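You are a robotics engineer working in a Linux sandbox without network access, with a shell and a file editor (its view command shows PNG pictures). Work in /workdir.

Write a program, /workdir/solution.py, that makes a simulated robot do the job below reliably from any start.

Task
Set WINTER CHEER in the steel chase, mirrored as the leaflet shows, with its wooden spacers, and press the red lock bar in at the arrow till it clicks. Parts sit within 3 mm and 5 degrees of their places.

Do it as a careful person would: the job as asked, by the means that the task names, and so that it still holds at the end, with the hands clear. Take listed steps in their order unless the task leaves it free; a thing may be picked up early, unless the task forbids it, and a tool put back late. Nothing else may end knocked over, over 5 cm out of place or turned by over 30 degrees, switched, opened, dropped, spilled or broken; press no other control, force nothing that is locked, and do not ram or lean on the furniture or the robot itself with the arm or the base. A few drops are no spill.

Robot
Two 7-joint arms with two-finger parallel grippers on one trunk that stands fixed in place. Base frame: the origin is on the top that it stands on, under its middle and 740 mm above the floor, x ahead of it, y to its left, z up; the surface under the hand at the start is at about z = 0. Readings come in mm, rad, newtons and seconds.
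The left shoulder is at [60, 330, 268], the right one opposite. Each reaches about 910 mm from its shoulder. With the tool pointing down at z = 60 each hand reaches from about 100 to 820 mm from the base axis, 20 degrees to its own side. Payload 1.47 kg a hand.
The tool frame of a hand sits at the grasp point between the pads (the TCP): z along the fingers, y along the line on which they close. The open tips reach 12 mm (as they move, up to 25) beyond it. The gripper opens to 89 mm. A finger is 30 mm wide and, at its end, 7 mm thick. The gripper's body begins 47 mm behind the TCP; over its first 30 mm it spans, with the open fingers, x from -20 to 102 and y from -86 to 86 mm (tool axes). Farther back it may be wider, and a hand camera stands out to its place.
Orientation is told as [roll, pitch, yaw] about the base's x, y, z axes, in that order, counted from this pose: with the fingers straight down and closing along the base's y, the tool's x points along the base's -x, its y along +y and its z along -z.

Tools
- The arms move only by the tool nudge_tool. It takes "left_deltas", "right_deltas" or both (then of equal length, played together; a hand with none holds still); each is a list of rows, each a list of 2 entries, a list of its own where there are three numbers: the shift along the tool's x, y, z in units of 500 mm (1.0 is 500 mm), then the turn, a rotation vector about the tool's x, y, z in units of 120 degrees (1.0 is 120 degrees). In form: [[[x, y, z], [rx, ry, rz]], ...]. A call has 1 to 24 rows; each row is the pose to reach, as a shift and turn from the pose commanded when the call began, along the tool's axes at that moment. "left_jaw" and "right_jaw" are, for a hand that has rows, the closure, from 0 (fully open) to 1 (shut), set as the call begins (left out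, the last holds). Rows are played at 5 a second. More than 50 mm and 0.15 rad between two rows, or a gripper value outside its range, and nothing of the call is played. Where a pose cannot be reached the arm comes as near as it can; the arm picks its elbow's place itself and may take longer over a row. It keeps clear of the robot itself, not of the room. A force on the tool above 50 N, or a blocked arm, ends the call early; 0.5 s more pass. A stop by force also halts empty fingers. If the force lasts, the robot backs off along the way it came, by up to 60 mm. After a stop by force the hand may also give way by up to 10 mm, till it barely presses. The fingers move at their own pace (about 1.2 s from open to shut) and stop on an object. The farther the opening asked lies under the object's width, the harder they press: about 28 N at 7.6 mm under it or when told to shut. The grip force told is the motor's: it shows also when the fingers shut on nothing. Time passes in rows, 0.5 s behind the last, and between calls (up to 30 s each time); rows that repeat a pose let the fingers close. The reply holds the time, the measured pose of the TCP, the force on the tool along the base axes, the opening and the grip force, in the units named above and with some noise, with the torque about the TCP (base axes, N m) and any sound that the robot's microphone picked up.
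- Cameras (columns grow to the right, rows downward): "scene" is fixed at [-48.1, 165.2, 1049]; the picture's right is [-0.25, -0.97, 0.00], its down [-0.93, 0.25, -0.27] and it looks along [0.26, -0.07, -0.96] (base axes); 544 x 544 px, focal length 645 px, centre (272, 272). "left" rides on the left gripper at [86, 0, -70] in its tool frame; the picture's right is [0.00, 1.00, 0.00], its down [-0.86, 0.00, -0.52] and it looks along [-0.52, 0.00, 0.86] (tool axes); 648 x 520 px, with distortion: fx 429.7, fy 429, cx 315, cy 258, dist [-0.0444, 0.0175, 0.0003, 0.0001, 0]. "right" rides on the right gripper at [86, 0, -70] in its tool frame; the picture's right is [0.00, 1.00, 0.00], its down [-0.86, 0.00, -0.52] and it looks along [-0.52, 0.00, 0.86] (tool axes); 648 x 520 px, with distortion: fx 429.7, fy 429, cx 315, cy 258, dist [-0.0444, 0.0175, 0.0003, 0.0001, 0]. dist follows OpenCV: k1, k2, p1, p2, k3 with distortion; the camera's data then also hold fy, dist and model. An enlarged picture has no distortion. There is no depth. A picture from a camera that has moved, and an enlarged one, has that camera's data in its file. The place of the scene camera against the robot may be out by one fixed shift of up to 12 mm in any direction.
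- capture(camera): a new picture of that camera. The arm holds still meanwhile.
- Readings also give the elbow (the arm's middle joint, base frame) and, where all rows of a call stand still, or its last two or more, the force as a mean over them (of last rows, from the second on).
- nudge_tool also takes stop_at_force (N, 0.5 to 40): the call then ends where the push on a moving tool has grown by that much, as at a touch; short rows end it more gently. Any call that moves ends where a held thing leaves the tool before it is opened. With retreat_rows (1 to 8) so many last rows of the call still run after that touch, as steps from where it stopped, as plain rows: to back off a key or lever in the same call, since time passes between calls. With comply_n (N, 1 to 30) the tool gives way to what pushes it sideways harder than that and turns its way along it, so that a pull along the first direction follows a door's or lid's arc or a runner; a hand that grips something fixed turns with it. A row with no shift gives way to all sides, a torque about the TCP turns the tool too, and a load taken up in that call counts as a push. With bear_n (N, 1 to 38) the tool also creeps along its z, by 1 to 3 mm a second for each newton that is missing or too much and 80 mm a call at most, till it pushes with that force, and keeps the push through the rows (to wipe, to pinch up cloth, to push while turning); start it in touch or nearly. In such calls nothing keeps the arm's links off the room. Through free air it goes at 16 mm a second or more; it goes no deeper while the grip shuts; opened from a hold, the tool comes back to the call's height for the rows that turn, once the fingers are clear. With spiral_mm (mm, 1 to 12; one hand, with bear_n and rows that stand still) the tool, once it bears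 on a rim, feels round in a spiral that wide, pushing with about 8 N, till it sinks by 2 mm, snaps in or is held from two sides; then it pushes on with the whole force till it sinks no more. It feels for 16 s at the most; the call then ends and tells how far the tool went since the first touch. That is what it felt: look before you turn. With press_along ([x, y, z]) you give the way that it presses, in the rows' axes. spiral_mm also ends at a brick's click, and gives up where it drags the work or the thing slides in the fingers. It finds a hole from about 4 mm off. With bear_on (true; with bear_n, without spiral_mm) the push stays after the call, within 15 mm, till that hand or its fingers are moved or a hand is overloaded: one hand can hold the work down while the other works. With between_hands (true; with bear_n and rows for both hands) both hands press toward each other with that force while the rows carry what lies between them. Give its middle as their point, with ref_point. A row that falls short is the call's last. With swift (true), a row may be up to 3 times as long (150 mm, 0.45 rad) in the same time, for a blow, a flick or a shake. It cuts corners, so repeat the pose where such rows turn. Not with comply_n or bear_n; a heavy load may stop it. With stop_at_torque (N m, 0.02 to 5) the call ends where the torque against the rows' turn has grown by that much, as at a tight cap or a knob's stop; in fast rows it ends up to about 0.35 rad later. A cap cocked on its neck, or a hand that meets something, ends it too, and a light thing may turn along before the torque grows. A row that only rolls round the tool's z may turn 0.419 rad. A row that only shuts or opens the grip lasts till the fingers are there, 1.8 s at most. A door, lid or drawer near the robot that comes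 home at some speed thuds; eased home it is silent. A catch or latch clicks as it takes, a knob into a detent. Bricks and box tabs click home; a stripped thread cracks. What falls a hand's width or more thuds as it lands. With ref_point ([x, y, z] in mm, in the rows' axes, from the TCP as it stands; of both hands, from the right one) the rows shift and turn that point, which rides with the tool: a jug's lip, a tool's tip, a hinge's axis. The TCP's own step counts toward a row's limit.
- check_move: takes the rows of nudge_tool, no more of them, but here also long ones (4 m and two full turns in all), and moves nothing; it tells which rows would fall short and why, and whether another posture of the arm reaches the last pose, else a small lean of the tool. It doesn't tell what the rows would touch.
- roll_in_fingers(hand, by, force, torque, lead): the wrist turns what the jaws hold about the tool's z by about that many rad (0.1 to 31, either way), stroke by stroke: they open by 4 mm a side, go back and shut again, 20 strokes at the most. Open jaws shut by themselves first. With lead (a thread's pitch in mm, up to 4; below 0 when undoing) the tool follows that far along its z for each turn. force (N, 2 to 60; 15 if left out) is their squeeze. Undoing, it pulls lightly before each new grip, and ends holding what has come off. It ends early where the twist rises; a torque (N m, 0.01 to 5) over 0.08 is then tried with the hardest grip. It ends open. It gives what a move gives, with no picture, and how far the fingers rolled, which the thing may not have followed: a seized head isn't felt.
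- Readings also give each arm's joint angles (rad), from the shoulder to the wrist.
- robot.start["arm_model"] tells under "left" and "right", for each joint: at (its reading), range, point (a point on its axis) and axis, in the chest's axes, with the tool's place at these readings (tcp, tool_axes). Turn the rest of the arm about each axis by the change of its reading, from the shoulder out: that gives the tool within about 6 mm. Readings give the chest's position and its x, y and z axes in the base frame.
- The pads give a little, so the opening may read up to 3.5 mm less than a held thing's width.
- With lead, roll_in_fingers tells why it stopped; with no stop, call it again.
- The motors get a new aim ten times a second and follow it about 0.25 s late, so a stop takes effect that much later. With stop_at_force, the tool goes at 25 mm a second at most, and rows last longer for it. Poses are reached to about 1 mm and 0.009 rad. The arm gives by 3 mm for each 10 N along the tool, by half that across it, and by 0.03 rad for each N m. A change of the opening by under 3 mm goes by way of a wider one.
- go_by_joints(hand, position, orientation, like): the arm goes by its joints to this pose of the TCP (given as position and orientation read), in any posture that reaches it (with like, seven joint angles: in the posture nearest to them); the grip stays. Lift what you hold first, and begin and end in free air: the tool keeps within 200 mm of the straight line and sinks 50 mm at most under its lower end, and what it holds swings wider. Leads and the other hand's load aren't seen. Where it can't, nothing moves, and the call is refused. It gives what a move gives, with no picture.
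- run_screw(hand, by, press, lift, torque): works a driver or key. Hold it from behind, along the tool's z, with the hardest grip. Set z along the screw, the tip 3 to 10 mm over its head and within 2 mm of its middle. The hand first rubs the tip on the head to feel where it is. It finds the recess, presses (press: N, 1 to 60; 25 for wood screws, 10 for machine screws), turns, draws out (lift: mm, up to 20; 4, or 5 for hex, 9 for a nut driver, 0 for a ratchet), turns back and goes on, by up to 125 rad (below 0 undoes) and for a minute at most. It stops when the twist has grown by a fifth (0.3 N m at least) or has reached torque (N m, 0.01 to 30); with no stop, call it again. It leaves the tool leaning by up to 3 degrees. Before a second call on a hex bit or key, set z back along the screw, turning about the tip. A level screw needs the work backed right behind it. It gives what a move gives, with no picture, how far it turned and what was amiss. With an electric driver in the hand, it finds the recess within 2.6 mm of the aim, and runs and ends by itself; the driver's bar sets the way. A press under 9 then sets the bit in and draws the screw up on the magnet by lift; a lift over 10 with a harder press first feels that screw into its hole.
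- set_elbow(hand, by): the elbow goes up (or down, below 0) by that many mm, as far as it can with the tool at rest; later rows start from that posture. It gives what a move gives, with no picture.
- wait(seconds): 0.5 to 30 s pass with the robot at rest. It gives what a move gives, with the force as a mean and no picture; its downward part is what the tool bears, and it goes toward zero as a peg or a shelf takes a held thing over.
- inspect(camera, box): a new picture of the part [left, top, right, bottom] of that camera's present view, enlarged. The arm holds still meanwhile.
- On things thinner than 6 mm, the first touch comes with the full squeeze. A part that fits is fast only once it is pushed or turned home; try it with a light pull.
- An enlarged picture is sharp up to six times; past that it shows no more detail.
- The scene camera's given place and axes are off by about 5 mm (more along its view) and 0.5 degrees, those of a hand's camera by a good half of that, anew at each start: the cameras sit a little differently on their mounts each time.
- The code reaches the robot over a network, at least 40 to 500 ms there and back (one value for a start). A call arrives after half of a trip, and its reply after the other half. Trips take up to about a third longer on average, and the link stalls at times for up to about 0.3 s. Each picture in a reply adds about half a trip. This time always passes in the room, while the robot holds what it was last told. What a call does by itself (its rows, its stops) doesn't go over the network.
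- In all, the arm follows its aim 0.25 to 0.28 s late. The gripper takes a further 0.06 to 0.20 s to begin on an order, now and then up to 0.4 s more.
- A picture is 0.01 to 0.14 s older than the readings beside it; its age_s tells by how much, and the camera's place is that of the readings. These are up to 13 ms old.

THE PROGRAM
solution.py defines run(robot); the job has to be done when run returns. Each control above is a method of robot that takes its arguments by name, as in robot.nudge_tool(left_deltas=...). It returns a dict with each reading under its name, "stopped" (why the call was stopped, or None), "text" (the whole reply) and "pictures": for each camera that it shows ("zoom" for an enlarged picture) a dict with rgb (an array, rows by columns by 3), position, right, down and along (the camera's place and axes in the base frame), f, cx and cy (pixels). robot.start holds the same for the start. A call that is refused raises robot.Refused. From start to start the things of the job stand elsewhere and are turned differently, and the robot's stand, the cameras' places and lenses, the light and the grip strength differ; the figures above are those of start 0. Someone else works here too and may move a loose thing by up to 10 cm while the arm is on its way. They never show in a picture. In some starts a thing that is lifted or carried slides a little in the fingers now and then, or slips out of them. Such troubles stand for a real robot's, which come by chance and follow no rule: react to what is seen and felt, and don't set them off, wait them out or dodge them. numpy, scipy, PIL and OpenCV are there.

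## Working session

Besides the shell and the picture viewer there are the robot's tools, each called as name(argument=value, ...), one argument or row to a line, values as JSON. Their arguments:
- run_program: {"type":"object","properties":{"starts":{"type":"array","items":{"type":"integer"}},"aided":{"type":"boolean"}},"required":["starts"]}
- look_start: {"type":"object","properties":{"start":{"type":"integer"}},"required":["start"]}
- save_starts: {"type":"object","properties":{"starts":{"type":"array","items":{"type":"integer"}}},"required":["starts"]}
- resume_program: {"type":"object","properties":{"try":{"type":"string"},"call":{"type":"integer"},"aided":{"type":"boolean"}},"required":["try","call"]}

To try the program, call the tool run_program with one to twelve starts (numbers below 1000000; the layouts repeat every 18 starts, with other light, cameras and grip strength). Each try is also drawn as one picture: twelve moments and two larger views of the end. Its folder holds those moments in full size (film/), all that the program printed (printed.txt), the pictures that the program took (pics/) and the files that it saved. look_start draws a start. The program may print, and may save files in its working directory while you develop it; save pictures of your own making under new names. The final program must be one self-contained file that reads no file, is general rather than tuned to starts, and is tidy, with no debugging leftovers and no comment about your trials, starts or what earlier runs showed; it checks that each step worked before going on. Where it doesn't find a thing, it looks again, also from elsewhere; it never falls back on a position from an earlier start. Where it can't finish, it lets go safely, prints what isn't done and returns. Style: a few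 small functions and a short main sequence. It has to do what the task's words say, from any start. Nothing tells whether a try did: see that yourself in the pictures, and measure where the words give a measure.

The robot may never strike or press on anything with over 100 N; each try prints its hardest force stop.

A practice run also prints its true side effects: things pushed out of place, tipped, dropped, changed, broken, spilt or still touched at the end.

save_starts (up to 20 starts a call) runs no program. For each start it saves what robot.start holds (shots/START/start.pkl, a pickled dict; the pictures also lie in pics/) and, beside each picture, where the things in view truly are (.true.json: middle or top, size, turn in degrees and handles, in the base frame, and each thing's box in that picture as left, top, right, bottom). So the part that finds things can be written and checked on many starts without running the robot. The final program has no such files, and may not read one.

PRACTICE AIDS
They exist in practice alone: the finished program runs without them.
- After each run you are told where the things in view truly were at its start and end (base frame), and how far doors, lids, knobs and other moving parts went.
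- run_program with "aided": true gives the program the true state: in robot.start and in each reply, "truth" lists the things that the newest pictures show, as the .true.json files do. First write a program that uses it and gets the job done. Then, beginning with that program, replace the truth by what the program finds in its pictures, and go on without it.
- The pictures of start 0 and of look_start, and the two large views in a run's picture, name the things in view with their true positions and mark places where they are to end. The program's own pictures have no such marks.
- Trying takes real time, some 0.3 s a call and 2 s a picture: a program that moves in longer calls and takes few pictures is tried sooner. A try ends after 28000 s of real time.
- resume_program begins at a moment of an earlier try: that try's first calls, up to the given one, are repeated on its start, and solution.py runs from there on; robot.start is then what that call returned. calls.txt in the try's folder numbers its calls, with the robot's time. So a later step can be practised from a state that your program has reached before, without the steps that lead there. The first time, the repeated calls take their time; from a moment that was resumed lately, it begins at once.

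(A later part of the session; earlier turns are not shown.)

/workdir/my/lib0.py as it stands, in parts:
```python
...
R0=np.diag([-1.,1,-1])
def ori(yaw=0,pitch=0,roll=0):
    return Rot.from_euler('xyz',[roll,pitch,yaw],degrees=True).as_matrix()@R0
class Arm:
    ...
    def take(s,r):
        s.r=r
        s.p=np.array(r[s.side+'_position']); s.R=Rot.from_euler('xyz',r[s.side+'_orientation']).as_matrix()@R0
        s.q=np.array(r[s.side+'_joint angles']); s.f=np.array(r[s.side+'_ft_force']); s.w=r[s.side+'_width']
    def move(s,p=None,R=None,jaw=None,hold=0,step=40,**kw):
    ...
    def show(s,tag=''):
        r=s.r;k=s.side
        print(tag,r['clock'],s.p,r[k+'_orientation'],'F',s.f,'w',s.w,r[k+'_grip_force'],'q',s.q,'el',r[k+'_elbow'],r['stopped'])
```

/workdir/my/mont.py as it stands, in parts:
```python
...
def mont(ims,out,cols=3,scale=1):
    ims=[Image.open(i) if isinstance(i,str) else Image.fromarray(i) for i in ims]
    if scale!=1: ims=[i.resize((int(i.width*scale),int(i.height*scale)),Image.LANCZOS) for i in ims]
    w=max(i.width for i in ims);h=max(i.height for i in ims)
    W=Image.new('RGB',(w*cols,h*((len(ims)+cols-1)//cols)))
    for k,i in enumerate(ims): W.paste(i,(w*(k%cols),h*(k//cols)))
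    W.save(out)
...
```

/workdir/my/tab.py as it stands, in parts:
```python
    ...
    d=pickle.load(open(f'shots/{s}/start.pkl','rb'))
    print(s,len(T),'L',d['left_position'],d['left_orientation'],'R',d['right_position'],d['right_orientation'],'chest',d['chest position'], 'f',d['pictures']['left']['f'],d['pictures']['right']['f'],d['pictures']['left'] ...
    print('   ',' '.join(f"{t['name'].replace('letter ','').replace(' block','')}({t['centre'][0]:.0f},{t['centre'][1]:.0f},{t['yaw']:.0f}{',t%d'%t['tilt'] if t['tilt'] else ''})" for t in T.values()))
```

View /workdir/my/a.png

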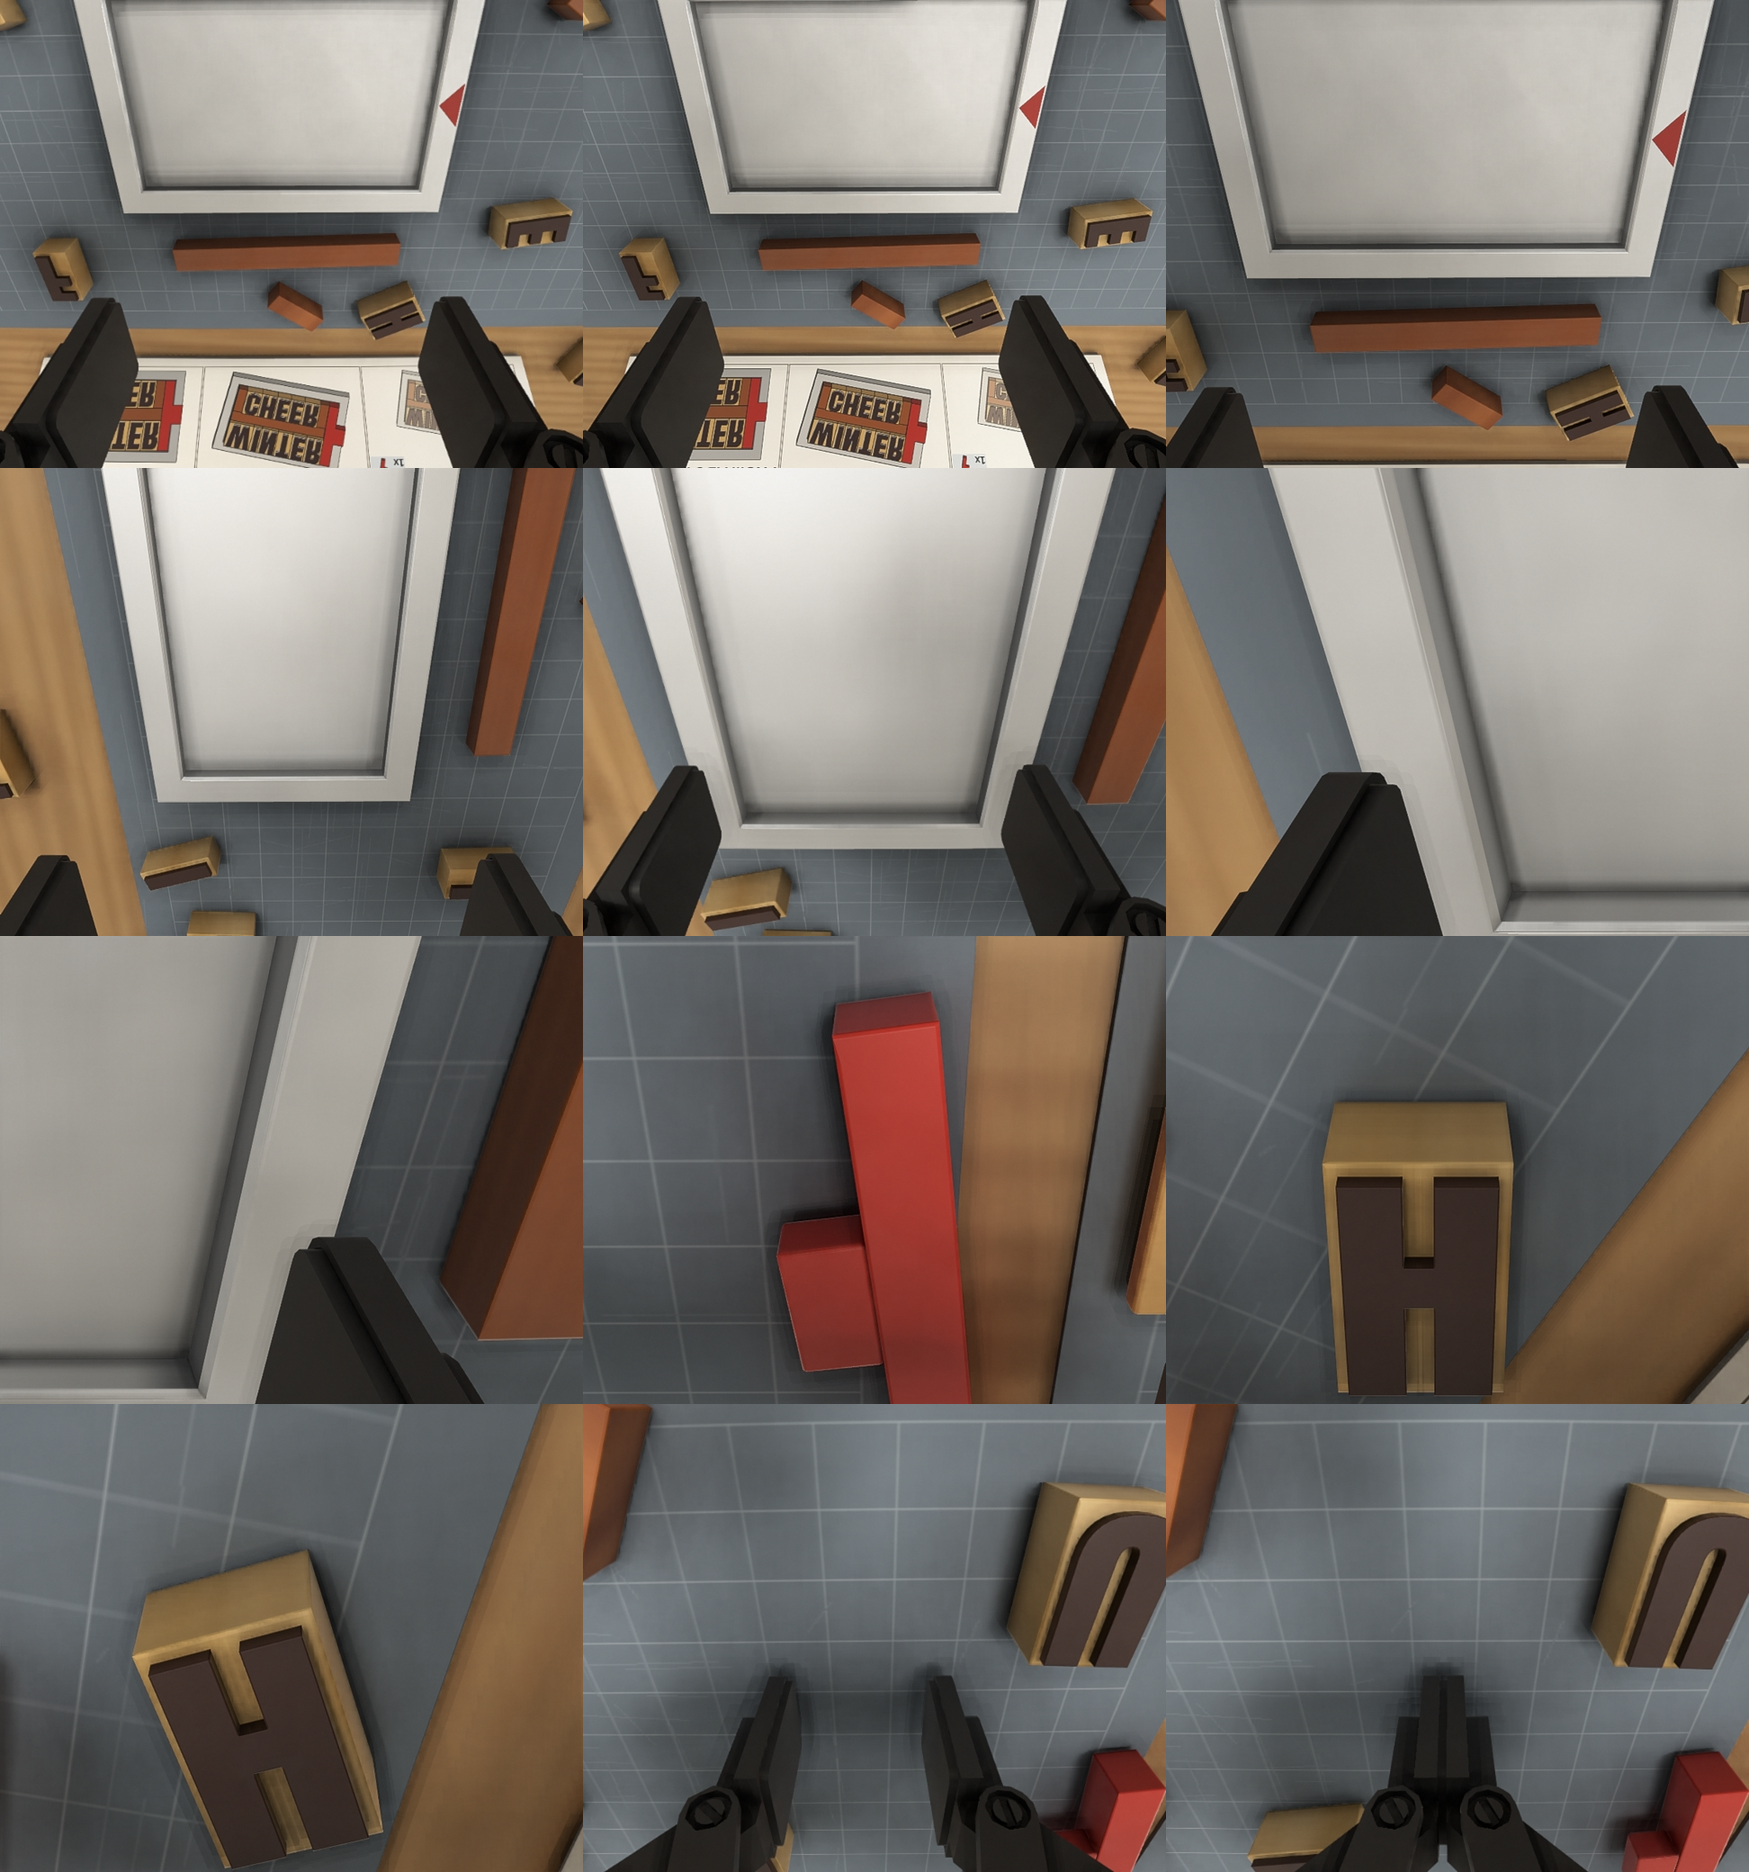

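```bash
cd /workdir; cat > my/geo.py <<'E'
import numpy as np, cv2, pickle, json
def project(c,P):
    P=np.asarray(P,float)-c['position']
    z=P@c['along']; x=P@c['right']/z; y=P@c['down']/z
    if 'dist' in c:
        k1,k2,p1,p2,k3=c['dist']; r=x*x+y*y; g=1+k1*r+k2*r*r+k3*r**3
        x,y=x*g+2*p1*x*y+p2*(r+2*x*x), y*g+p1*(r+2*y*y)+2*p2*x*y
    u=np.stack([c['cx']+c['f']*x,c['cy']+c.get('fy',c['f'])*y],-1)
    u[z<=0]=-1e4
    return u
def top(c,x0,x1,y0,y1,z,s):
    X,Y=np.meshgrid(np.arange(x1,x0,-1/s),np.arange(y1,y0,-1/s),indexing='ij')
    u=project(c,np.stack([X,Y,X*0+z],-1)).astype(np.float32)-0.5
    return cv2.remap(c['rgb'],u[...,0],u[...,1],cv2.INTER_CUBIC)
def truth(s):
    T={}
    for c in ('scene','left','right'):
        for t in json.load(open(f'/workdir/shots/{s}/pics/000_{c}.true.json'))['things']:
            T[(t['name'],tuple(t['centre']))]=t
    return list(T.values())
def start(s): return pickle.load(open(f'/workdir/shots/{s}/start.pkl','rb'))
E
cat > my/t1.py <<'E'
from geo import *; from mont import mont
ims=[]
for s in (3,10,13,14,17,2):
    c=start(s)['pictures']['scene']; k=.5
    im=top(c,-200,800,-800,700,0,k)
    for y in range(-800,700,100):
        cv2.line(im,(int((700-y)*k),0),(int((700-y)*k),500),(0,255,0) if y else (255,0,0),1); cv2.putText(im,str(y),(int((700-y)*k),490),0,.35,(255,255,0))
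    for x in range(-200,800,100):
        cv2.line(im,(0,int((800-x)*k)),(750,int((800-x)*k)),(0,255,0) if x else (255,0,0),1); cv2.putText(im,str(x),(0,int((800-x)*k)),0,.35,(255,255,0))
    ims.append(im)
mont(ims,'a.png',2)
S=set()
for s in range(18):
    for t in truth(s):
        S.add((t['name'],tuple(t['size'])))
        if t['name'] in('leaflet','letter f block'): print(s,t)
    d=start(s); print(s,d['pictures']['scene']['position'],[ (d['pictures'][k]['f'],d['pictures'][k]['cx'],d['pictures'][k]['cy'],np.round(d['pictures'][k]['position']-d[k+'_position'],1).tolist()) for k in ('left','right')])
print(sorted(S))
E
cd my; python3 t1.py
```

```text
0 [ -48.1  165.2 1049. ] [(429.7, 315.0, 258.0, [-84.4, -0.2, 70.4]), (429.7, 315.0, 258.0, [-87.0, -0.4, 70.2])]
1 [  29.3   -6.  1075.3] [(429.7, 315.0, 258.0, [-84.6, -0.6, 70.4]), (429.7, 315.0, 258.0, [-87.0, -0.3, 70.7])]
2 [-214.8  435.4  917.3] [(429.7, 315.0, 258.0, [-86.4, -2.1, 70.1]), (429.7, 315.0, 258.0, [-86.4, 0.9, 70.4])]
3 [ -63.5  -39.3 1097.7] [(429.7, 315.0, 258.0, [-88.3, 1.8, 70.4]), (429.7, 315.0, 258.0, [-84.9, -0.3, 70.7])]
4 [ 99.4 719.3 681.9] [(429.7, 315.0, 258.0, [-84.4, 1.4, 70.3]), (429.7, 315.0, 258.0, [-86.5, -1.4, 70.9])]
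5 [-168.4  357.2  851.6] [(429.7, 315.0, 258.0, [-87.9, 1.1, 70.3]), (429.7, 315.0, 258.0, [-85.3, -0.1, 70.5])]
6 [ 119.4   98.4 1048.8] [(429.7, 315.0, 258.0, [-87.0, -1.7, 70.4]), (429.7, 315.0, 258.0, [-86.4, 0.7, 70.5])]
7 [  48.5  -10.3 1078.9] [(429.7, 315.0, 258.0, [-88.4, 0.2, 70.2]), (429.7, 315.0, 258.0, [-85.3, 0.7, 71.0])]
8 [   8.  -193.9 1055.4] [(429.7, 315.0, 258.0, [-84.6, -2.1, 70.5]), (429.7, 315.0, 258.0, [-87.6, 0.3, 70.7])]
9 [  50.3  -39.6 1039.2] [(429.7, 315.0, 258.0, [-84.9, -1.9, 70.2]), (429.7, 315.0, 258.0, [-87.4, 0.6, 70.9])]
10 [ -71.1  -35.5 1006.9] [(429.7, 315.0, 258.0, [-86.9, -2.1, 70.4]), (429.7, 315.0, 258.0, [-86.4, 0.9, 70.6])]
11 {'name': 'letter f block', 'centre': [428.0, -167.0, 12.0], 'size': [22.0, 42.0, 23.0], 'yaw': -89.0, 'tilt': 0, 'foot_top_z': [0.0, 23.0], 'box': [362, 118, 392, 172]}
11 [ 80.  761.7 532.1] [(429.7, 315.0, 258.0, [-86.9, -1.6, 70.3]), (429.7, 315.0, 258.0, [-86.2, 0.7, 70.4])]
12 [-208.   235.9  939.3] [(429.7, 315.0, 258.0, [-87.3, 2.1, 70.2]), (429.7, 315.0, 258.0, [-85.3, -0.5, 70.9])]
13 [-90.   -3.6 774.2] [(429.7, 315.0, 258.0, [-84.5, -0.3, 70.5]), (429.7, 315.0, 258.0, [-87.1, -0.2, 70.4])]
14 {'name': 'leaflet', 'centre': [576.0, -156.0, 131.0], 'size': [420.0, 193.0, 265.0], 'yaw': -88.0, 'tilt': 0, 'foot_top_z': [-2.0, 263.0], 'box': [386, 155, 652, 529]}
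14 {'name': 'letter f block', 'centre': [378.0, -316.0, 12.0], 'size': [22.0, 42.0, 23.0], 'yaw': -89.0, 'tilt': 0, 'foot_top_z': [0.0, 23.0], 'box': [474, -12, 528, 43]}
14 [ 25.1 260.5 890. ] [(429.7, 315.0, 258.0, [-85.6, 1.9, 70.0]), (429.7, 315.0, 258.0, [-85.7, -1.3, 70.4])]
15 [  12.   -45.4 1018.5] [(429.7, 315.0, 258.0, [-89.1, -0.7, 70.5]), (429.7, 315.0, 258.0, [-85.5, 1.0, 70.8])]
16 [  24.8   66.  1031.2] [(429.7, 315.0, 258.0, [-88.3, -1.1, 70.3]), (429.7, 315.0, 258.0, [-85.6, 1.2, 70.7])]
17 [  34.8   27.8 1068.1] [(429.7, 315.0, 258.0, [-88.0, -1.9, 70.6]), (429.7, 315.0, 258.0, [-86.1, 1.3, 70.9])]
[('leaflet', (420.0, 193.0, 265.0)), ('letter c block', (26.0, 42.0, 23.0)), ('letter e block', (23.0, 42.0, 23.0)), ('letter f block', (22.0, 42.0, 23.0)), ('letter h block', (26.0, 42.0, 23.0)), ('letter i block', (14.0, 42.0, 23.0)), ('letter n block', (26.0, 42.0, 23.0)), ('letter r block', (26.0, 42.0, 23.0)), ('letter t block', (24.0, 42.0, 23.0)), ('letter w block', (40.0, 42.0, 23.0)), ('lock bar', (32.0, 103.0, 20.0)), ('spacing bar', (155.0, 18.0, 15.0)), ('spacing block', (15.0, 42.0, 18.0)), ('steel chase', (201.0, 134.0, 16.0))]
```

View /workdir/my/a.png

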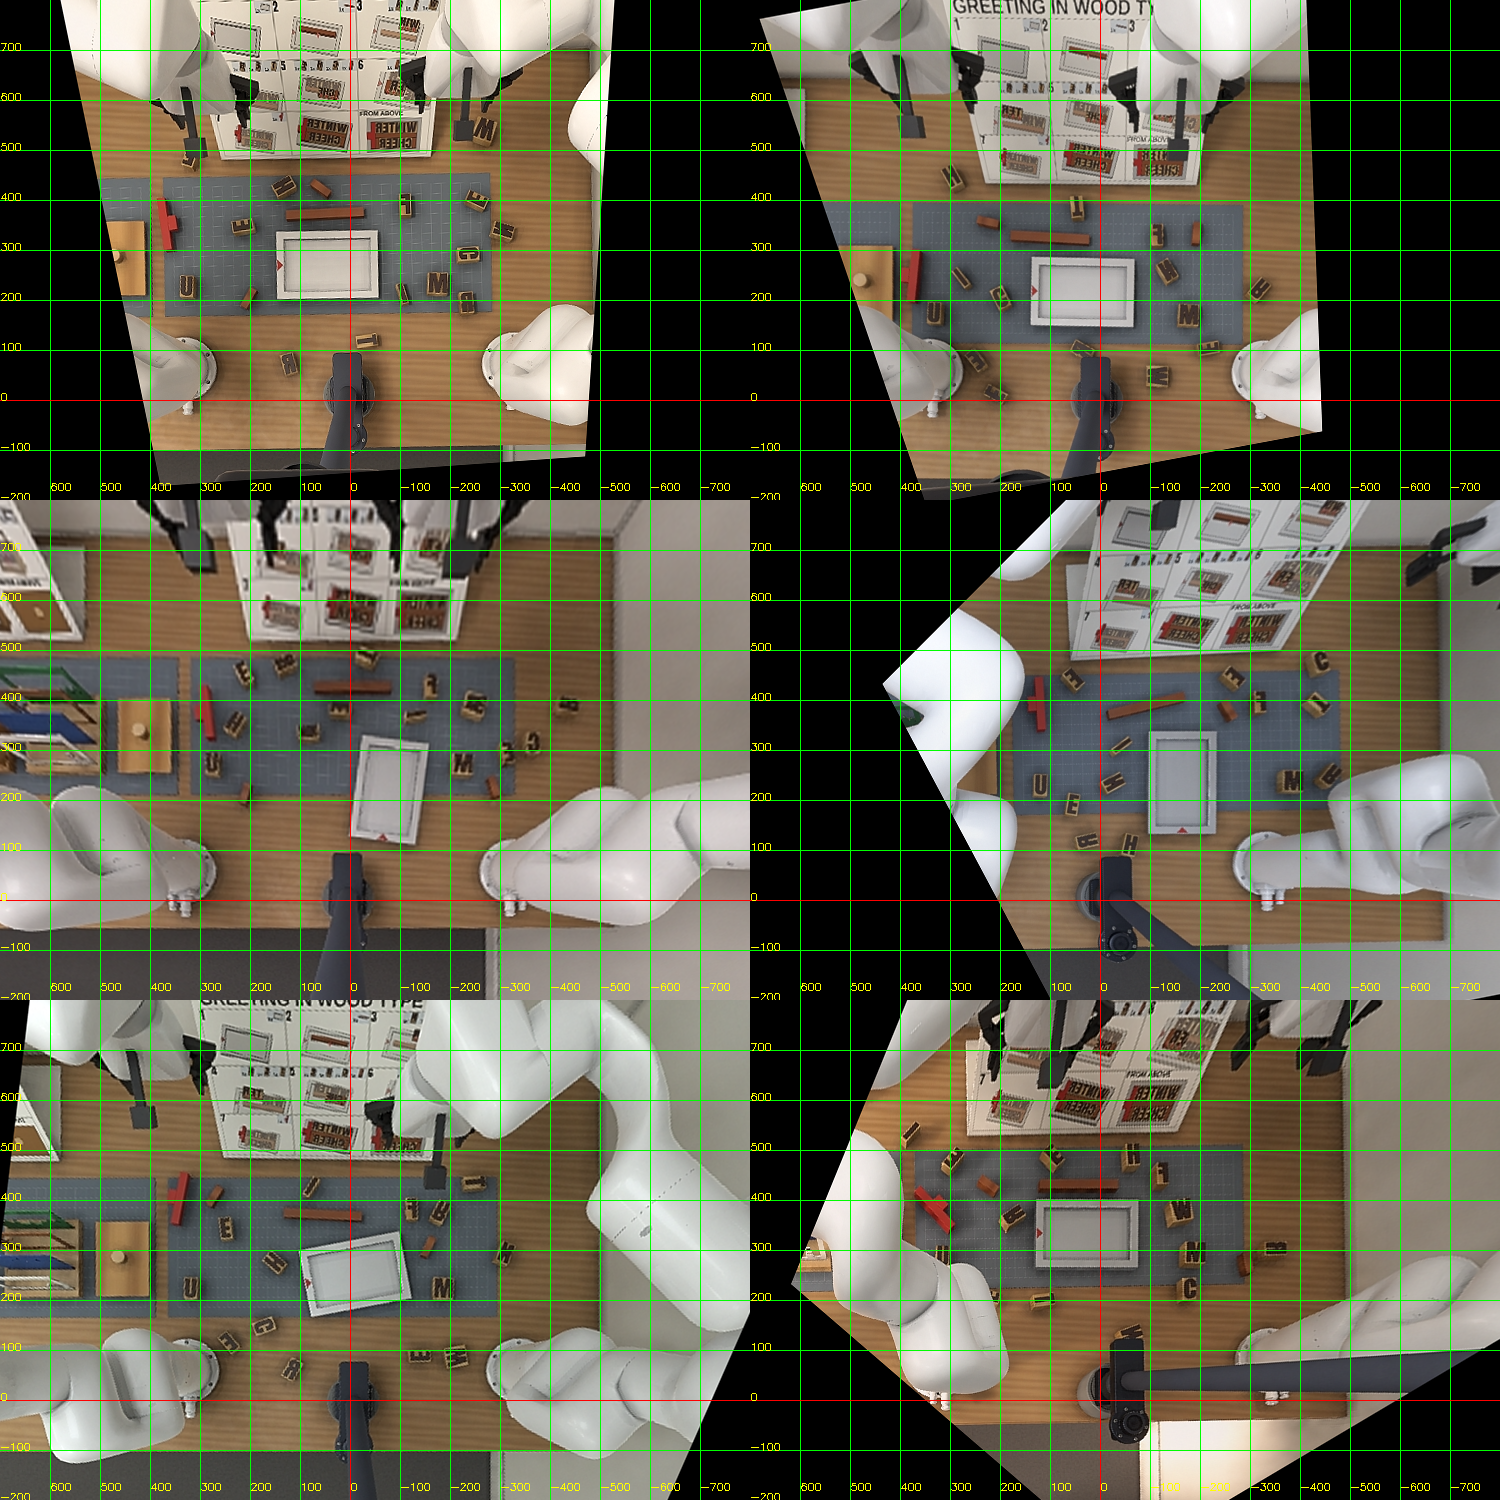

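```bash
cd /workdir/my; cat > t2.py <<'E'
from geo import *
from scipy.spatial.transform import Rotation as Rot
np.set_printoptions(precision=3,suppress=True,linewidth=150)
for s in (0,14):
  for side in ('left','right'):
    m=start(s)['arm_model'][side]
    P=np.array(m['point']+[m['tcp']]);A=np.array(m['axis']);T=np.array(m['tool_axes']).T
    for j in range(7):
        R=Rot.from_rotvec(-A[j]/np.linalg.norm(A[j])*m['at'][j]).as_matrix()
        P[j+1:]=(P[j+1:]-P[j])@R.T+P[j];A[j+1:]=A[j+1:]@R.T;T=R@T
    print(side,np.round(P,1).tolist(),np.round(A,2).tolist(),np.round(T,3).tolist())
for s in range(18):
    d=start(s);print(s,d['left_joint angles'],d['right_joint angles'],d['right_elbow'])
E
python3 t2.py
cd ..; cat my/lib0.py > solution.py; cat >> solution.py <<'E'
def run(robot):
    L=Arm(robot,'left'); R=Arm(robot,'right'); log=[]
    def shot(a,b):
        r=robot.capture(camera=a.side); b.take(a.r)
        p=dict(list(r['pictures'].values())[0]); log.append((p,L.q,R.q))
    def go(a,p,yaw,pitch,like=None):
        o=Rot.from_matrix(ori(yaw,pitch)@R0).as_euler('xyz')
        try:
            a.take(robot.go_by_joints(hand=a.side,position=p,orientation=list(o),**({'like':like} if like else {}))); a.show()
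        except robot.Refused as e: print('refused',e)
    go(R,[350,-250,120],0,0,[.3,0,0,2.4,0,.7,-2.8])
    go(L,[400,300,300],-90,-50); shot(L,R)
    go(L,[400,250,400],-110,-55); shot(L,R)
    go(L,[330,150,200],-150,-45); shot(L,R)
    go(R,[350,-100,120],90,0,[.6,0,0,2.4,0,.7,-2]); L.take(R.r)
    go(L,[400,300,200],-90,-50); shot(L,R)
    go(R,[350,-100,120],180,0,[.6,0,0,2.4,0,.7,-1]); L.take(R.r); shot(L,R)
    go(R,[130,-170,150],130,-30); shot(R,L)
    pickle.dump(log,open('log.pkl','wb'))
E
```

```text
left [[60.0, 330.0, 0.0], [60.0, 330.0, 0.0], [60.1, 330.0, 293.0], [112.5, 330.0, 293.0], [34.9, 330.1, 635.6], [34.9, 330.1, 635.6], [-41.1, 330.0, 732.6], [-41.1, 330.1, 882.4]] [[0.0, 0.0, -1.0], [0.0, 1.0, 0.0], [-0.0, -0.0, -1.0], [-0.0, 1.0, -0.0], [0.0, 0.0, -1.0], [-0.0, 1.0, -0.0], [0.0, -0.0, -1.0]] [[-1.0, 0.0, -0.0], [-0.0, -1.0, 0.0], [-0.0, 0.0, 1.0]]
right [[60.0, -330.0, 0.0], [60.0, -330.0, 0.0], [60.0, -329.9, 293.1], [112.5, -330.0, 293.1], [34.9, -330.0, 635.6], [34.9, -330.0, 635.6], [-41.0, -330.0, 732.6], [-41.0, -330.0, 882.4]] [[0.0, 0.0, 1.0], [0.0, 1.0, 0.0], [-0.0, -0.0, 1.0], [-0.0, 1.0, -0.0], [-0.0, 0.0, 1.0], [0.0, 1.0, -0.0], [-0.0, 0.0, 1.0]] [[-1.0, -0.0, -0.0], [0.0, -1.0, 0.0], [-0.0, 0.0, 1.0]]
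left [[60.0, 330.0, 0.0], [60.0, 330.0, 0.0], [60.0, 330.0, 293.1], [112.5, 330.0, 293.0], [35.0, 330.0, 635.5], [35.0, 330.0, 635.5], [-41.1, 330.0, 732.4], [-41.1, 330.0, 882.2]] [[0.0, 0.0, -1.0], [0.0, 1.0, 0.0], [-0.0, 0.0, -1.0], [-0.0, 1.0, -0.0], [0.0, -0.0, -1.0], [0.0, 1.0, -0.0], [0.0, -0.0, -1.0]] [[-1.0, 0.0, -0.0], [-0.0, -1.0, 0.0], [-0.0, 0.0, 1.0]]
right [[60.0, -330.0, 0.0], [60.0, -330.0, 0.0], [60.1, -330.0, 293.0], [112.5, -330.0, 293.0], [35.1, -330.0, 635.5], [35.1, -330.0, 635.5], [-41.0, -330.0, 732.5], [-41.0, -329.9, 882.3]] [[0.0, 0.0, 1.0], [-0.0, 1.0, 0.0], [0.0, -0.0, 1.0], [0.0, 1.0, -0.0], [0.0, 0.0, 1.0], [-0.0, 1.0, -0.0], [0.0, 0.0, 1.0]] [[-1.0, 0.0, 0.0], [-0.0, -1.0, 0.0], [0.0, 0.0, 1.0]]
0 [1.274, -0.888, -0.719, 2.262, -0.536, 1.618, -2.4] [0.616, -0.18, 0.072, 2.051, 0.014, 1.269, -2.459] [57.7, -328.2, 565.4]
1 [0.941, -0.36, -0.483, 2.122, -0.169, 1.344, -2.62] [1.445, -0.396, -0.881, 2.117, -0.314, 1.299, -2.45] [91.9, -417.0, 550.6]
2 [1.304, -0.628, -0.803, 2.274, -0.447, 1.36, -2.433] [0.911, -0.178, -0.426, 2.164, -0.08, 1.141, -2.616] [76.5, -347.8, 564.6]
3 [0.641, -0.323, -0.253, 2.258, -0.086, 1.197, -2.71] [0.876, -0.283, -0.422, 2.164, -0.122, 1.237, -2.634] [53.4, -371.4, 562.0]
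4 [0.679, -0.312, -0.26, 2.108, -0.082, 1.337, -2.691] [1.044, -0.424, -0.377, 2.08, -0.154, 1.461, -2.428] [39.4, -409.2, 555.7]
5 [1.075, -0.489, -0.414, 2.138, -0.19, 1.457, -2.414] [1.445, -0.414, -0.916, 2.217, -0.349, 1.208, -2.442] [88.9, -422.2, 548.0]
6 [0.679, -0.297, -0.262, 2.168, -0.079, 1.262, -2.688] [0.784, -0.574, -0.234, 2.203, -0.126, 1.501, -2.546] [-12.2, -419.9, 545.4]
7 [-0.016, 0.354, 0.599, 1.548, -0.204, 1.302, -2.532] [-1.031, -0.515, 0.7, 2.196, 0.33, 1.365, 2.674] [35.8, -219.6, 544.9]
8 [0.843, -0.148, -0.344, 2.119, -0.054, 1.164, -2.618] [1.241, -0.386, -0.836, 2.194, -0.3, 1.227, -2.595] [71.3, -414.6, 549.5]
9 [0.635, -0.265, -0.225, 2.25, -0.065, 1.152, -2.697] [1.154, -0.442, -0.684, 2.231, -0.286, 1.274, -2.538] [53.0, -425.7, 550.4]
10 [0.895, -0.45, -0.487, 2.231, -0.211, 1.319, -2.637] [0.927, -0.335, -0.272, 2.149, -0.093, 1.318, -2.45] [39.0, -378.0, 563.4]
11 [0.696, -0.19, -0.009, 2.066, -0.002, 1.265, -2.454] [0.955, -0.466, -0.52, 2.176, -0.229, 1.381, -2.616] [29.0, -419.4, 550.3]
12 [0.85, -0.267, -0.178, 1.984, -0.047, 1.421, -2.456] [1.258, -0.815, -0.696, 2.196, -0.487, 1.623, -2.431] [37.2, -519.4, 496.4]
13 [1.068, -0.424, -0.396, 2.086, -0.161, 1.452, -2.417] [0.838, -0.326, -0.194, 2.073, -0.063, 1.391, -2.475] [37.3, -370.1, 561.3]
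14 [0.197, 0.391, 0.468, 1.41, -0.178, 1.382, -2.473] [-1.286, -0.312, 0.927, 2.15, 0.267, 1.194, 2.658] [83.5, -260.3, 557.0]
15 [0.986, -0.428, -0.532, 2.136, -0.216, 1.384, -2.606] [1.445, -0.414, -0.923, 2.234, -0.353, 1.189, -2.442] [90.0, -421.7, 547.5]
16 [0.365, -0.014, 0.082, 1.887, 0.002, 1.269, -2.695] [0.901, -0.489, -0.513, 2.3, -0.243, 1.283, -2.634] [18.7, -423.2, 549.0]
17 [1.312, -0.499, -0.915, 2.011, -0.391, 1.461, -2.634] [0.806, -0.272, -0.145, 2.03, -0.04, 1.381, -2.466] [44.6, -355.4, 562.5]
```

run_program(
  starts=[14],
)

```text
start 14: the program ran to its end; ended at 28 s after 14 calls; force stops 0; side effects: none; picture: runs/004_start14/film.png
truly, at the start (base frame, mm): steel chase middle [223.0, -163.0, 7.0], turned -1.0 degrees; letter i block middle [297.0, -43.0, 12.0], turned 36.0 degrees; letter n block middle [224.0, -25.0, 12.0], turned -153.0 degrees; letter t block middle [372.0, -432.0, 12.0], turned 138.0 degrees; letter e block middle [429.0, 50.0, 12.0], turned -49.0 degrees; letter r block middle [231.0, -454.0, 12.0], turned 49.0 degrees; spacing block middle [365.0, -257.0, 9.0], turned -60.0 degrees; letter c block middle [454.0, -437.0, 11.0], turned 102.0 degrees; letter h block middle [101.0, -56.0, 10.0], turned -103.0 degrees; letter e block middle [183.0, 56.0, 12.0], turned 79.0 degrees; letter e block middle [427.0, -266.0, 12.0], turned -41.0 degrees; letter r block middle [111.0, 29.0, 10.0], turned 12.0 degrees; spacing bar middle [377.0, -95.0, 8.0], turned 102.0 degrees; lock bar middle [382.0, 124.0, 10.0], turned -88.0 degrees; leaflet middle [576.0, -156.0, 131.0], turned -88.0 degrees; letter f block middle [378.0, -316.0, 12.0], turned -89.0 degrees
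truly, at the end (base frame, mm): steel chase middle [223.0, -163.0, 7.0], turned -1.0 degrees; letter w block middle [210.0, -549.0, 10.0], turned -98.0 degrees; letter i block middle [297.0, -43.0, 12.0], turned 36.0 degrees; letter n block middle [224.0, -25.0, 12.0], turned -153.0 degrees; letter t block middle [372.0, -432.0, 12.0], turned 138.0 degrees; letter e block middle [429.0, 50.0, 12.0], turned -49.0 degrees; letter r block middle [231.0, -454.0, 12.0], turned 49.0 degrees; spacing block middle [365.0, -257.0, 9.0], turned -60.0 degrees; letter c block middle [454.0, -437.0, 11.0], turned 102.0 degrees; letter h block middle [101.0, -56.0, 10.0], turned -103.0 degrees; letter e block middle [183.0, 56.0, 12.0], turned 79.0 degrees; letter e block middle [427.0, -266.0, 12.0], turned -41.0 degrees; letter r block middle [111.0, 29.0, 10.0], turned 12.0 degrees; spacing block middle [42.0, -462.0, 7.0], turned 65.0 degrees; spacing bar middle [377.0, -95.0, 8.0], turned 102.0 degrees; lock bar middle [382.0, 124.0, 10.0], turned -88.0 degrees
 6.8 [ 349.9 -249.6  119.5] [-0.001, -0.004, -0.001] F [ 0.1 -0.2 -0.1] w 88.8 0.1 q [ 0.627 -0.443 -0.377  2.78  -0.227  0.789 -2.695] el [5.6, -393.1, 553.6] None
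 11.4 [400.  300.4 299.5] [0.0, -0.873, -1.567] F [-0.2  0.3  0.8] w 88.8 0.1 q [-0.78  -0.316  0.295  2.292  0.822  1.669  0.909] el [40.9, 289.1, 563.9] None
 12.9 [400.  250.1 400. ] [0.003, -0.953, -1.923] F [ 0.3 -0.4 -0.3] w 88.8 0.1 q [-0.581 -0.159  0.244  1.913  0.794  1.988  0.969] el [69.3, 322.2, 566.9] None
 14.5 [329.7 150.5 199.5] [-0.003, -0.789, -2.612] F [0.9 0.2 0.1] w 88.8 0.0 q [-0.298 -0.01   0.511  2.222  0.501  1.573  0.569] el [108.8, 316.6, 562.6] None
 17.5 [ 349.8 -100.   119.8] [0.0, 0.002, 1.574] F [-0.2 -0.2 -0.1] w 88.8 0.1 q [ 2.386 -1.773 -1.211  2.417 -1.433  1.96  -3.063] el [302.8, -494.5, 226.1] None
 18.7 [399.4 300.4 200.3] [0.005, -0.878, -1.574] F [ 0.8 -0.2  0.2] w 88.8 0.1 q [-0.592 -0.171  0.171  2.452  0.819  1.403  0.761] el [65.6, 323.2, 567.8] None
 24.9 [ 350.1 -100.4  119.3] [0.0, -0.001, 3.138] F [ 0.1 -0.3 -0.8] w 88.8 0.0 q [-0.74  -0.77   1.349  2.489  0.881  1.075  0.003] el [-51.1, -159.5, 488.1] None
 27.3 [ 130.1 -169.7  149.8] [-0.002, -0.527, 2.269] F [0.7 0.7 0.1] w 88.8 0.1 q [ 0.284 -1.251  0.164  3.121  0.644  1.506  1.072] el [-193.8, -394.0, 411.2] None
```

```bash
cd /workdir/my; cat > kin0.py <<'E'
import numpy as np
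SHOULDER={'left':np.array([60.,330,268]),'right':np.array([60.,-330,268])}
SIGN={'left':np.array([-1,1,-1,1,-1,1,-1]),'right':np.ones(7)}
OFFS=np.array([[0,0,0],[0,0,0],[0,0,293],[52.5,0,0],[-77.5,0,342.5],[0,0,0],[-76,0,246.8]])
def rot(axis,a):
    a=np.asarray(a,float); c,s=np.cos(a),np.sin(a); M=np.zeros(a.shape+(3,3)); i,j=(axis+1)%3,(axis+2)%3
    M[...,axis,axis]=1;M[...,i,i]=c;M[...,j,j]=c;M[...,i,j]=-s;M[...,j,i]=s
    return M
def frames(side,q):
    q=np.asarray(q)*SIGN[side]+[0,0,0,0,0,0,np.pi]; p=SHOULDER[side];R=np.eye(3);out=[]
    for j in range(7):
        p=p+R@OFFS[j];R=R@rot(1 if j%2 else 2,q[...,j]);out.append((p,R))
    return out
CAPS=[(0,(0,0,-110),(0,0,0),50),(0,(0,0,0),(0,55,0),52),
(1,(0,55,0),(0,45,80),45),(1,(0,45,80),(0,0,170),45),(2,(0,0,-130),(0,0,-70),46),
(2,(0,0,-70),(52.5,0,0),48),(3,(0,5,0),(0,-50,0),50),(3,(0,-55,0),(-70,-45,70),42),(3,(-70,-45,70),(-77.5,0,170),42),
(4,(0,0,-170),(0,0,0),44),(4,(0,0,0),(0,35,0),44),(5,(0,-20,0),(-76,0,0),46),(5,(-76,0,0),(-76,0,97),44),
(6,(0,0,-150),(0,0,-85),50),(6,(86,0,-70),(86,0,-70),24)]
E
cat > t3.py <<'E'
from geo import *; from mont import mont; from kin0 import *
L=pickle.load(open('../runs/004_start14/log.pkl','rb'))
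L=[L[i] for i in (0,1,3,4,5)]
for s in (2,14,17,13):
    d=start(s);L.append((d['pictures']['scene'],d['left_joint angles'],d['right_joint angles']))
ims=[]
for c,ql,qr in L:
    im=c['rgb'].copy()
    for side,q in (('left',ql),('right',qr)):
        F=frames(side,q)
        if np.linalg.norm(F[6][0]-c['position'])<130: print(F[6][0],F[6][1].round(2).tolist());continue
        for l in range(7):
            m=np.zeros(im.shape[:2],np.uint8)
            for k,a,b,r in CAPS:
                if k!=l: continue
                P=F[k][0]+np.linspace(a,b,12)@F[k][1].T
                for p,u in zip(P,project(c,P)):
                    z=(p-c['position'])@c['along']
                    if z>60 and abs(u).max()<3000: cv2.circle(m,tuple(u.astype(int)),int(r*c['f']/z),1,-1)
            cv2.drawContours(im,cv2.findContours(m,0,1)[0],-1,[(255,0,0),(0,200,0),(0,0,255)][l%3],1)
    ims.append(im)
mont(ims,'a.png',3,.9)
E
python3 t3.py
```

```text
[399.96812777 299.96034082 299.83122472] [[0.0, 1.0, 0.0], [0.64, 0.0, -0.77], [-0.77, 0.0, -0.64]]
[400.08724811 250.81780172 399.77853904] [[0.2, 0.94, -0.28], [0.54, -0.34, -0.77], [-0.82, 0.0, -0.58]]
[399.50654227 300.2950112  200.37474759] [[0.0, 1.0, 0.0], [0.64, 0.0, -0.77], [-0.77, 0.0, -0.64]]
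[399.9960403  300.39801969 199.93949383] [[0.0, 1.0, 0.0], [0.64, -0.0, -0.77], [-0.77, 0.0, -0.64]]
[ 130.04688008 -169.81211642  149.77374121] [[0.56, -0.77, -0.32], [-0.66, -0.64, 0.39], [-0.5, -0.0, -0.86]]
```

View /workdir/my/a.png

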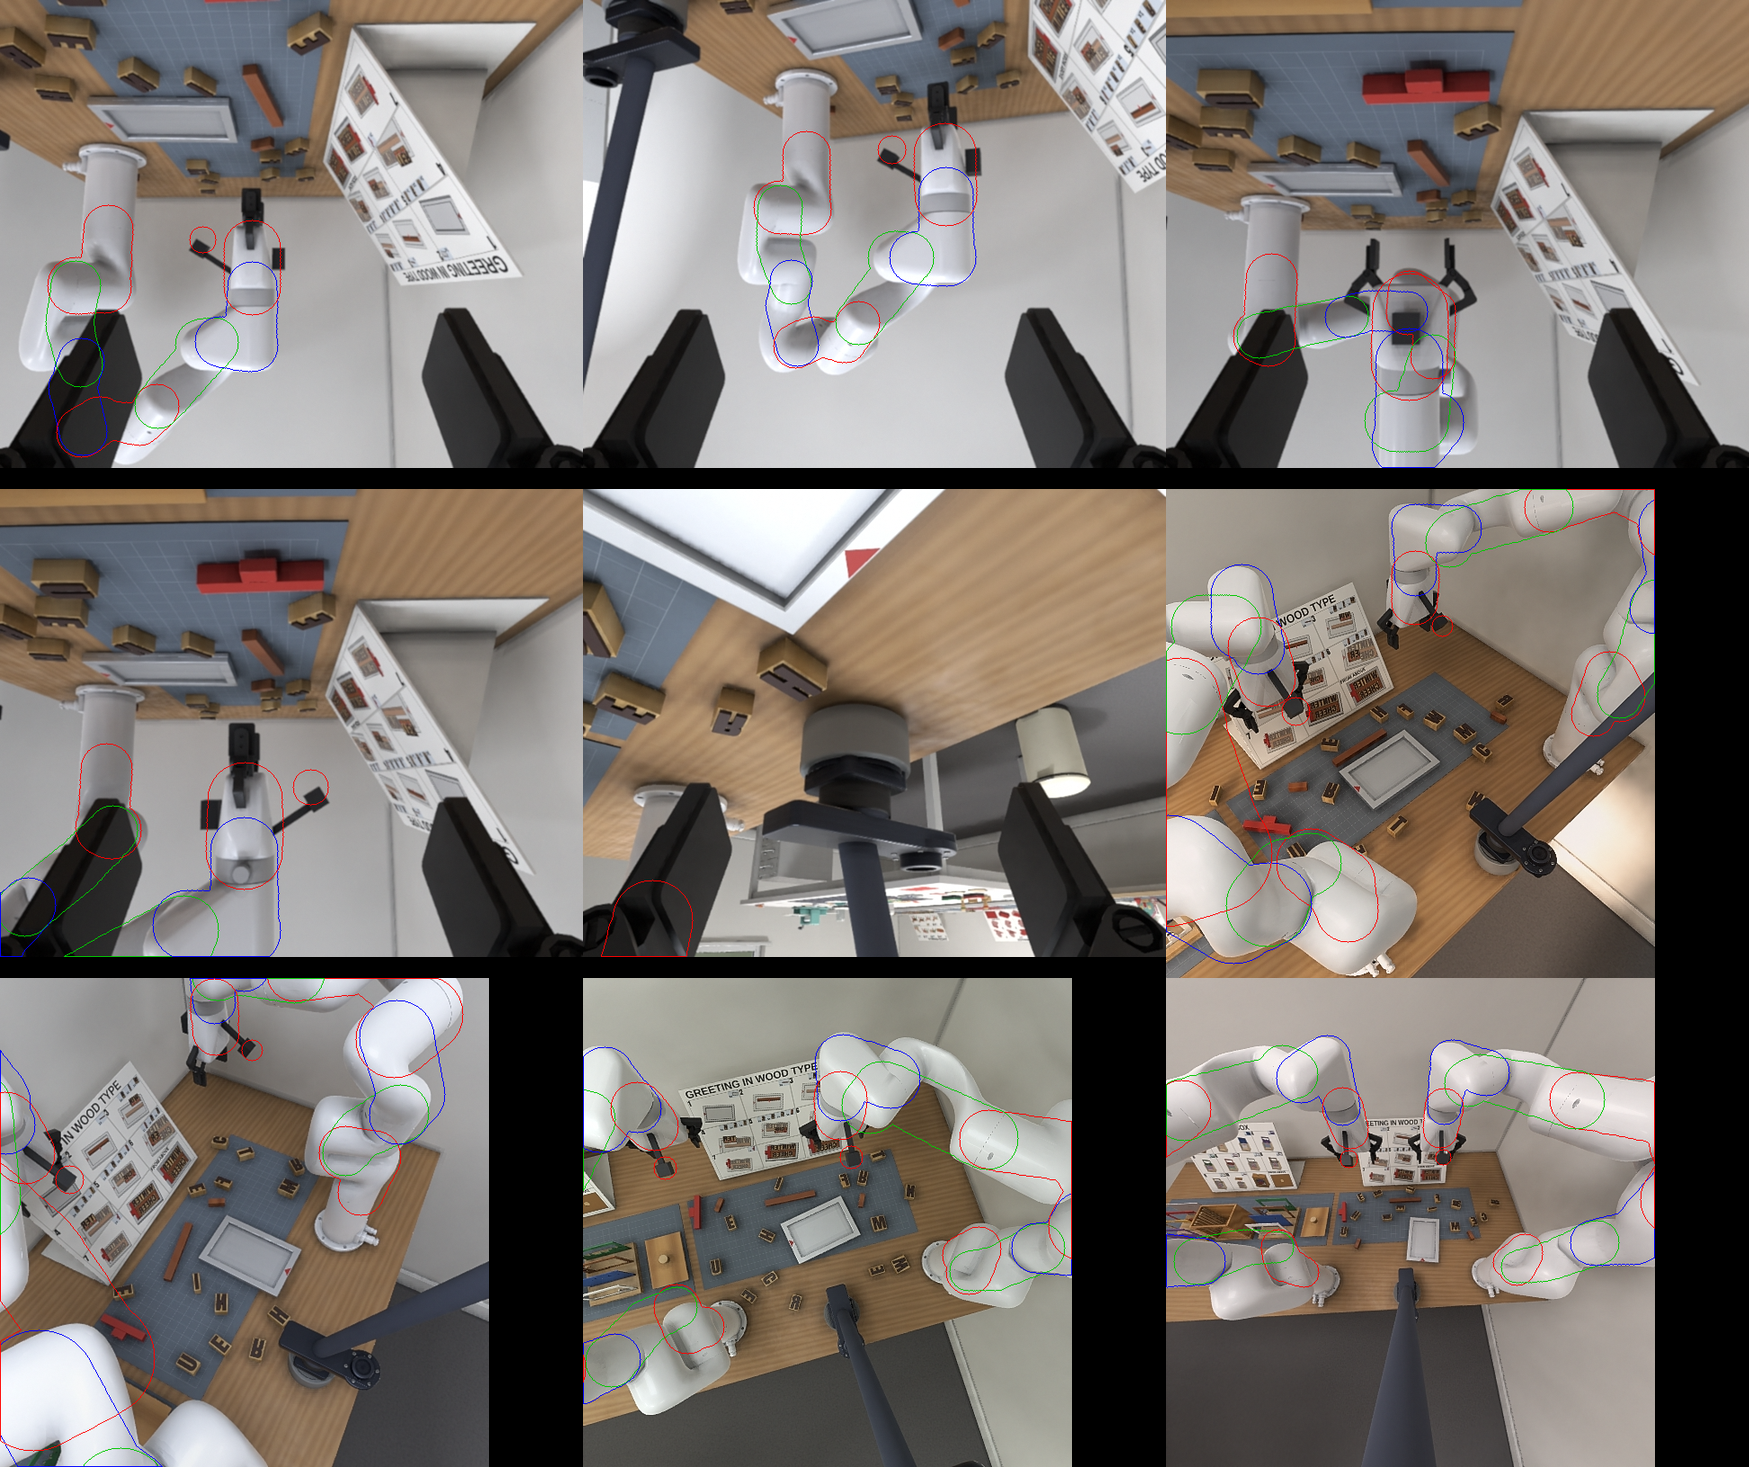

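```bash
cd /workdir; cat my/lib0.py my/kin0.py > solution.py; cat >> solution.py <<'E'
def run(robot):
    L=Arm(robot,'left'); R=Arm(robot,'right'); log=[]
    def shot(a,b,box=None):
        r=robot.capture(camera=a.side) if box is None else robot.inspect(camera=a.side,box=box)
        p=dict(list(r['pictures'].values())[0]); log.append((p,L.q,R.q))
    def go(a,p,M,like=None):
        o=Rot.from_matrix(M@R0).as_euler('xyz')
        try:
            a.take(robot.go_by_joints(hand=a.side,position=list(p),orientation=list(o),**({'like':list(like)} if like is not None else {}))); a.show()
        except robot.Refused as e: print('refused',e)
    def goq(a,q): go(a,*frames(a.side,q)[6],q)
    go(L,[250,450,450],ori(-100,-59))
    goq(R,[0,0,0,1.57,0,1.57,1.57]); shot(L,R)
    goq(R,[0,0,0,0.5,0,1.2,0]); shot(L,R)
    goq(R,[1.3,0,0,0.5,0,1.2,0]); shot(L,R)
    go(L,[60,80,120],ori(-100,-50),None); 
    go(L,[330,100,120],ori(-165,-50),None); shot(L,R)
    go(L,[350,250,250],ori(-165,0),None)
    go(R,[200,-200,130],ori(120,-45),None); shot(R,L)
    go(R,[420,-250,300],ori(90,-50),None); shot(R,L,[160,120,480,400])
    go(L,[420,150,250],ori(-90,0),None); shot(R,L,[160,120,480,400])
    go(L,[420,150,250],ori(180,0),None); shot(R,L,[160,120,480,400])
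    go(L,[420,150,250],ori(-90,0),None); L.move(jaw=.5,hold=4); shot(R,L,[160,120,480,400])
    pickle.dump(log,open('log.pkl','wb'))
E
```

```text
(no output)
```

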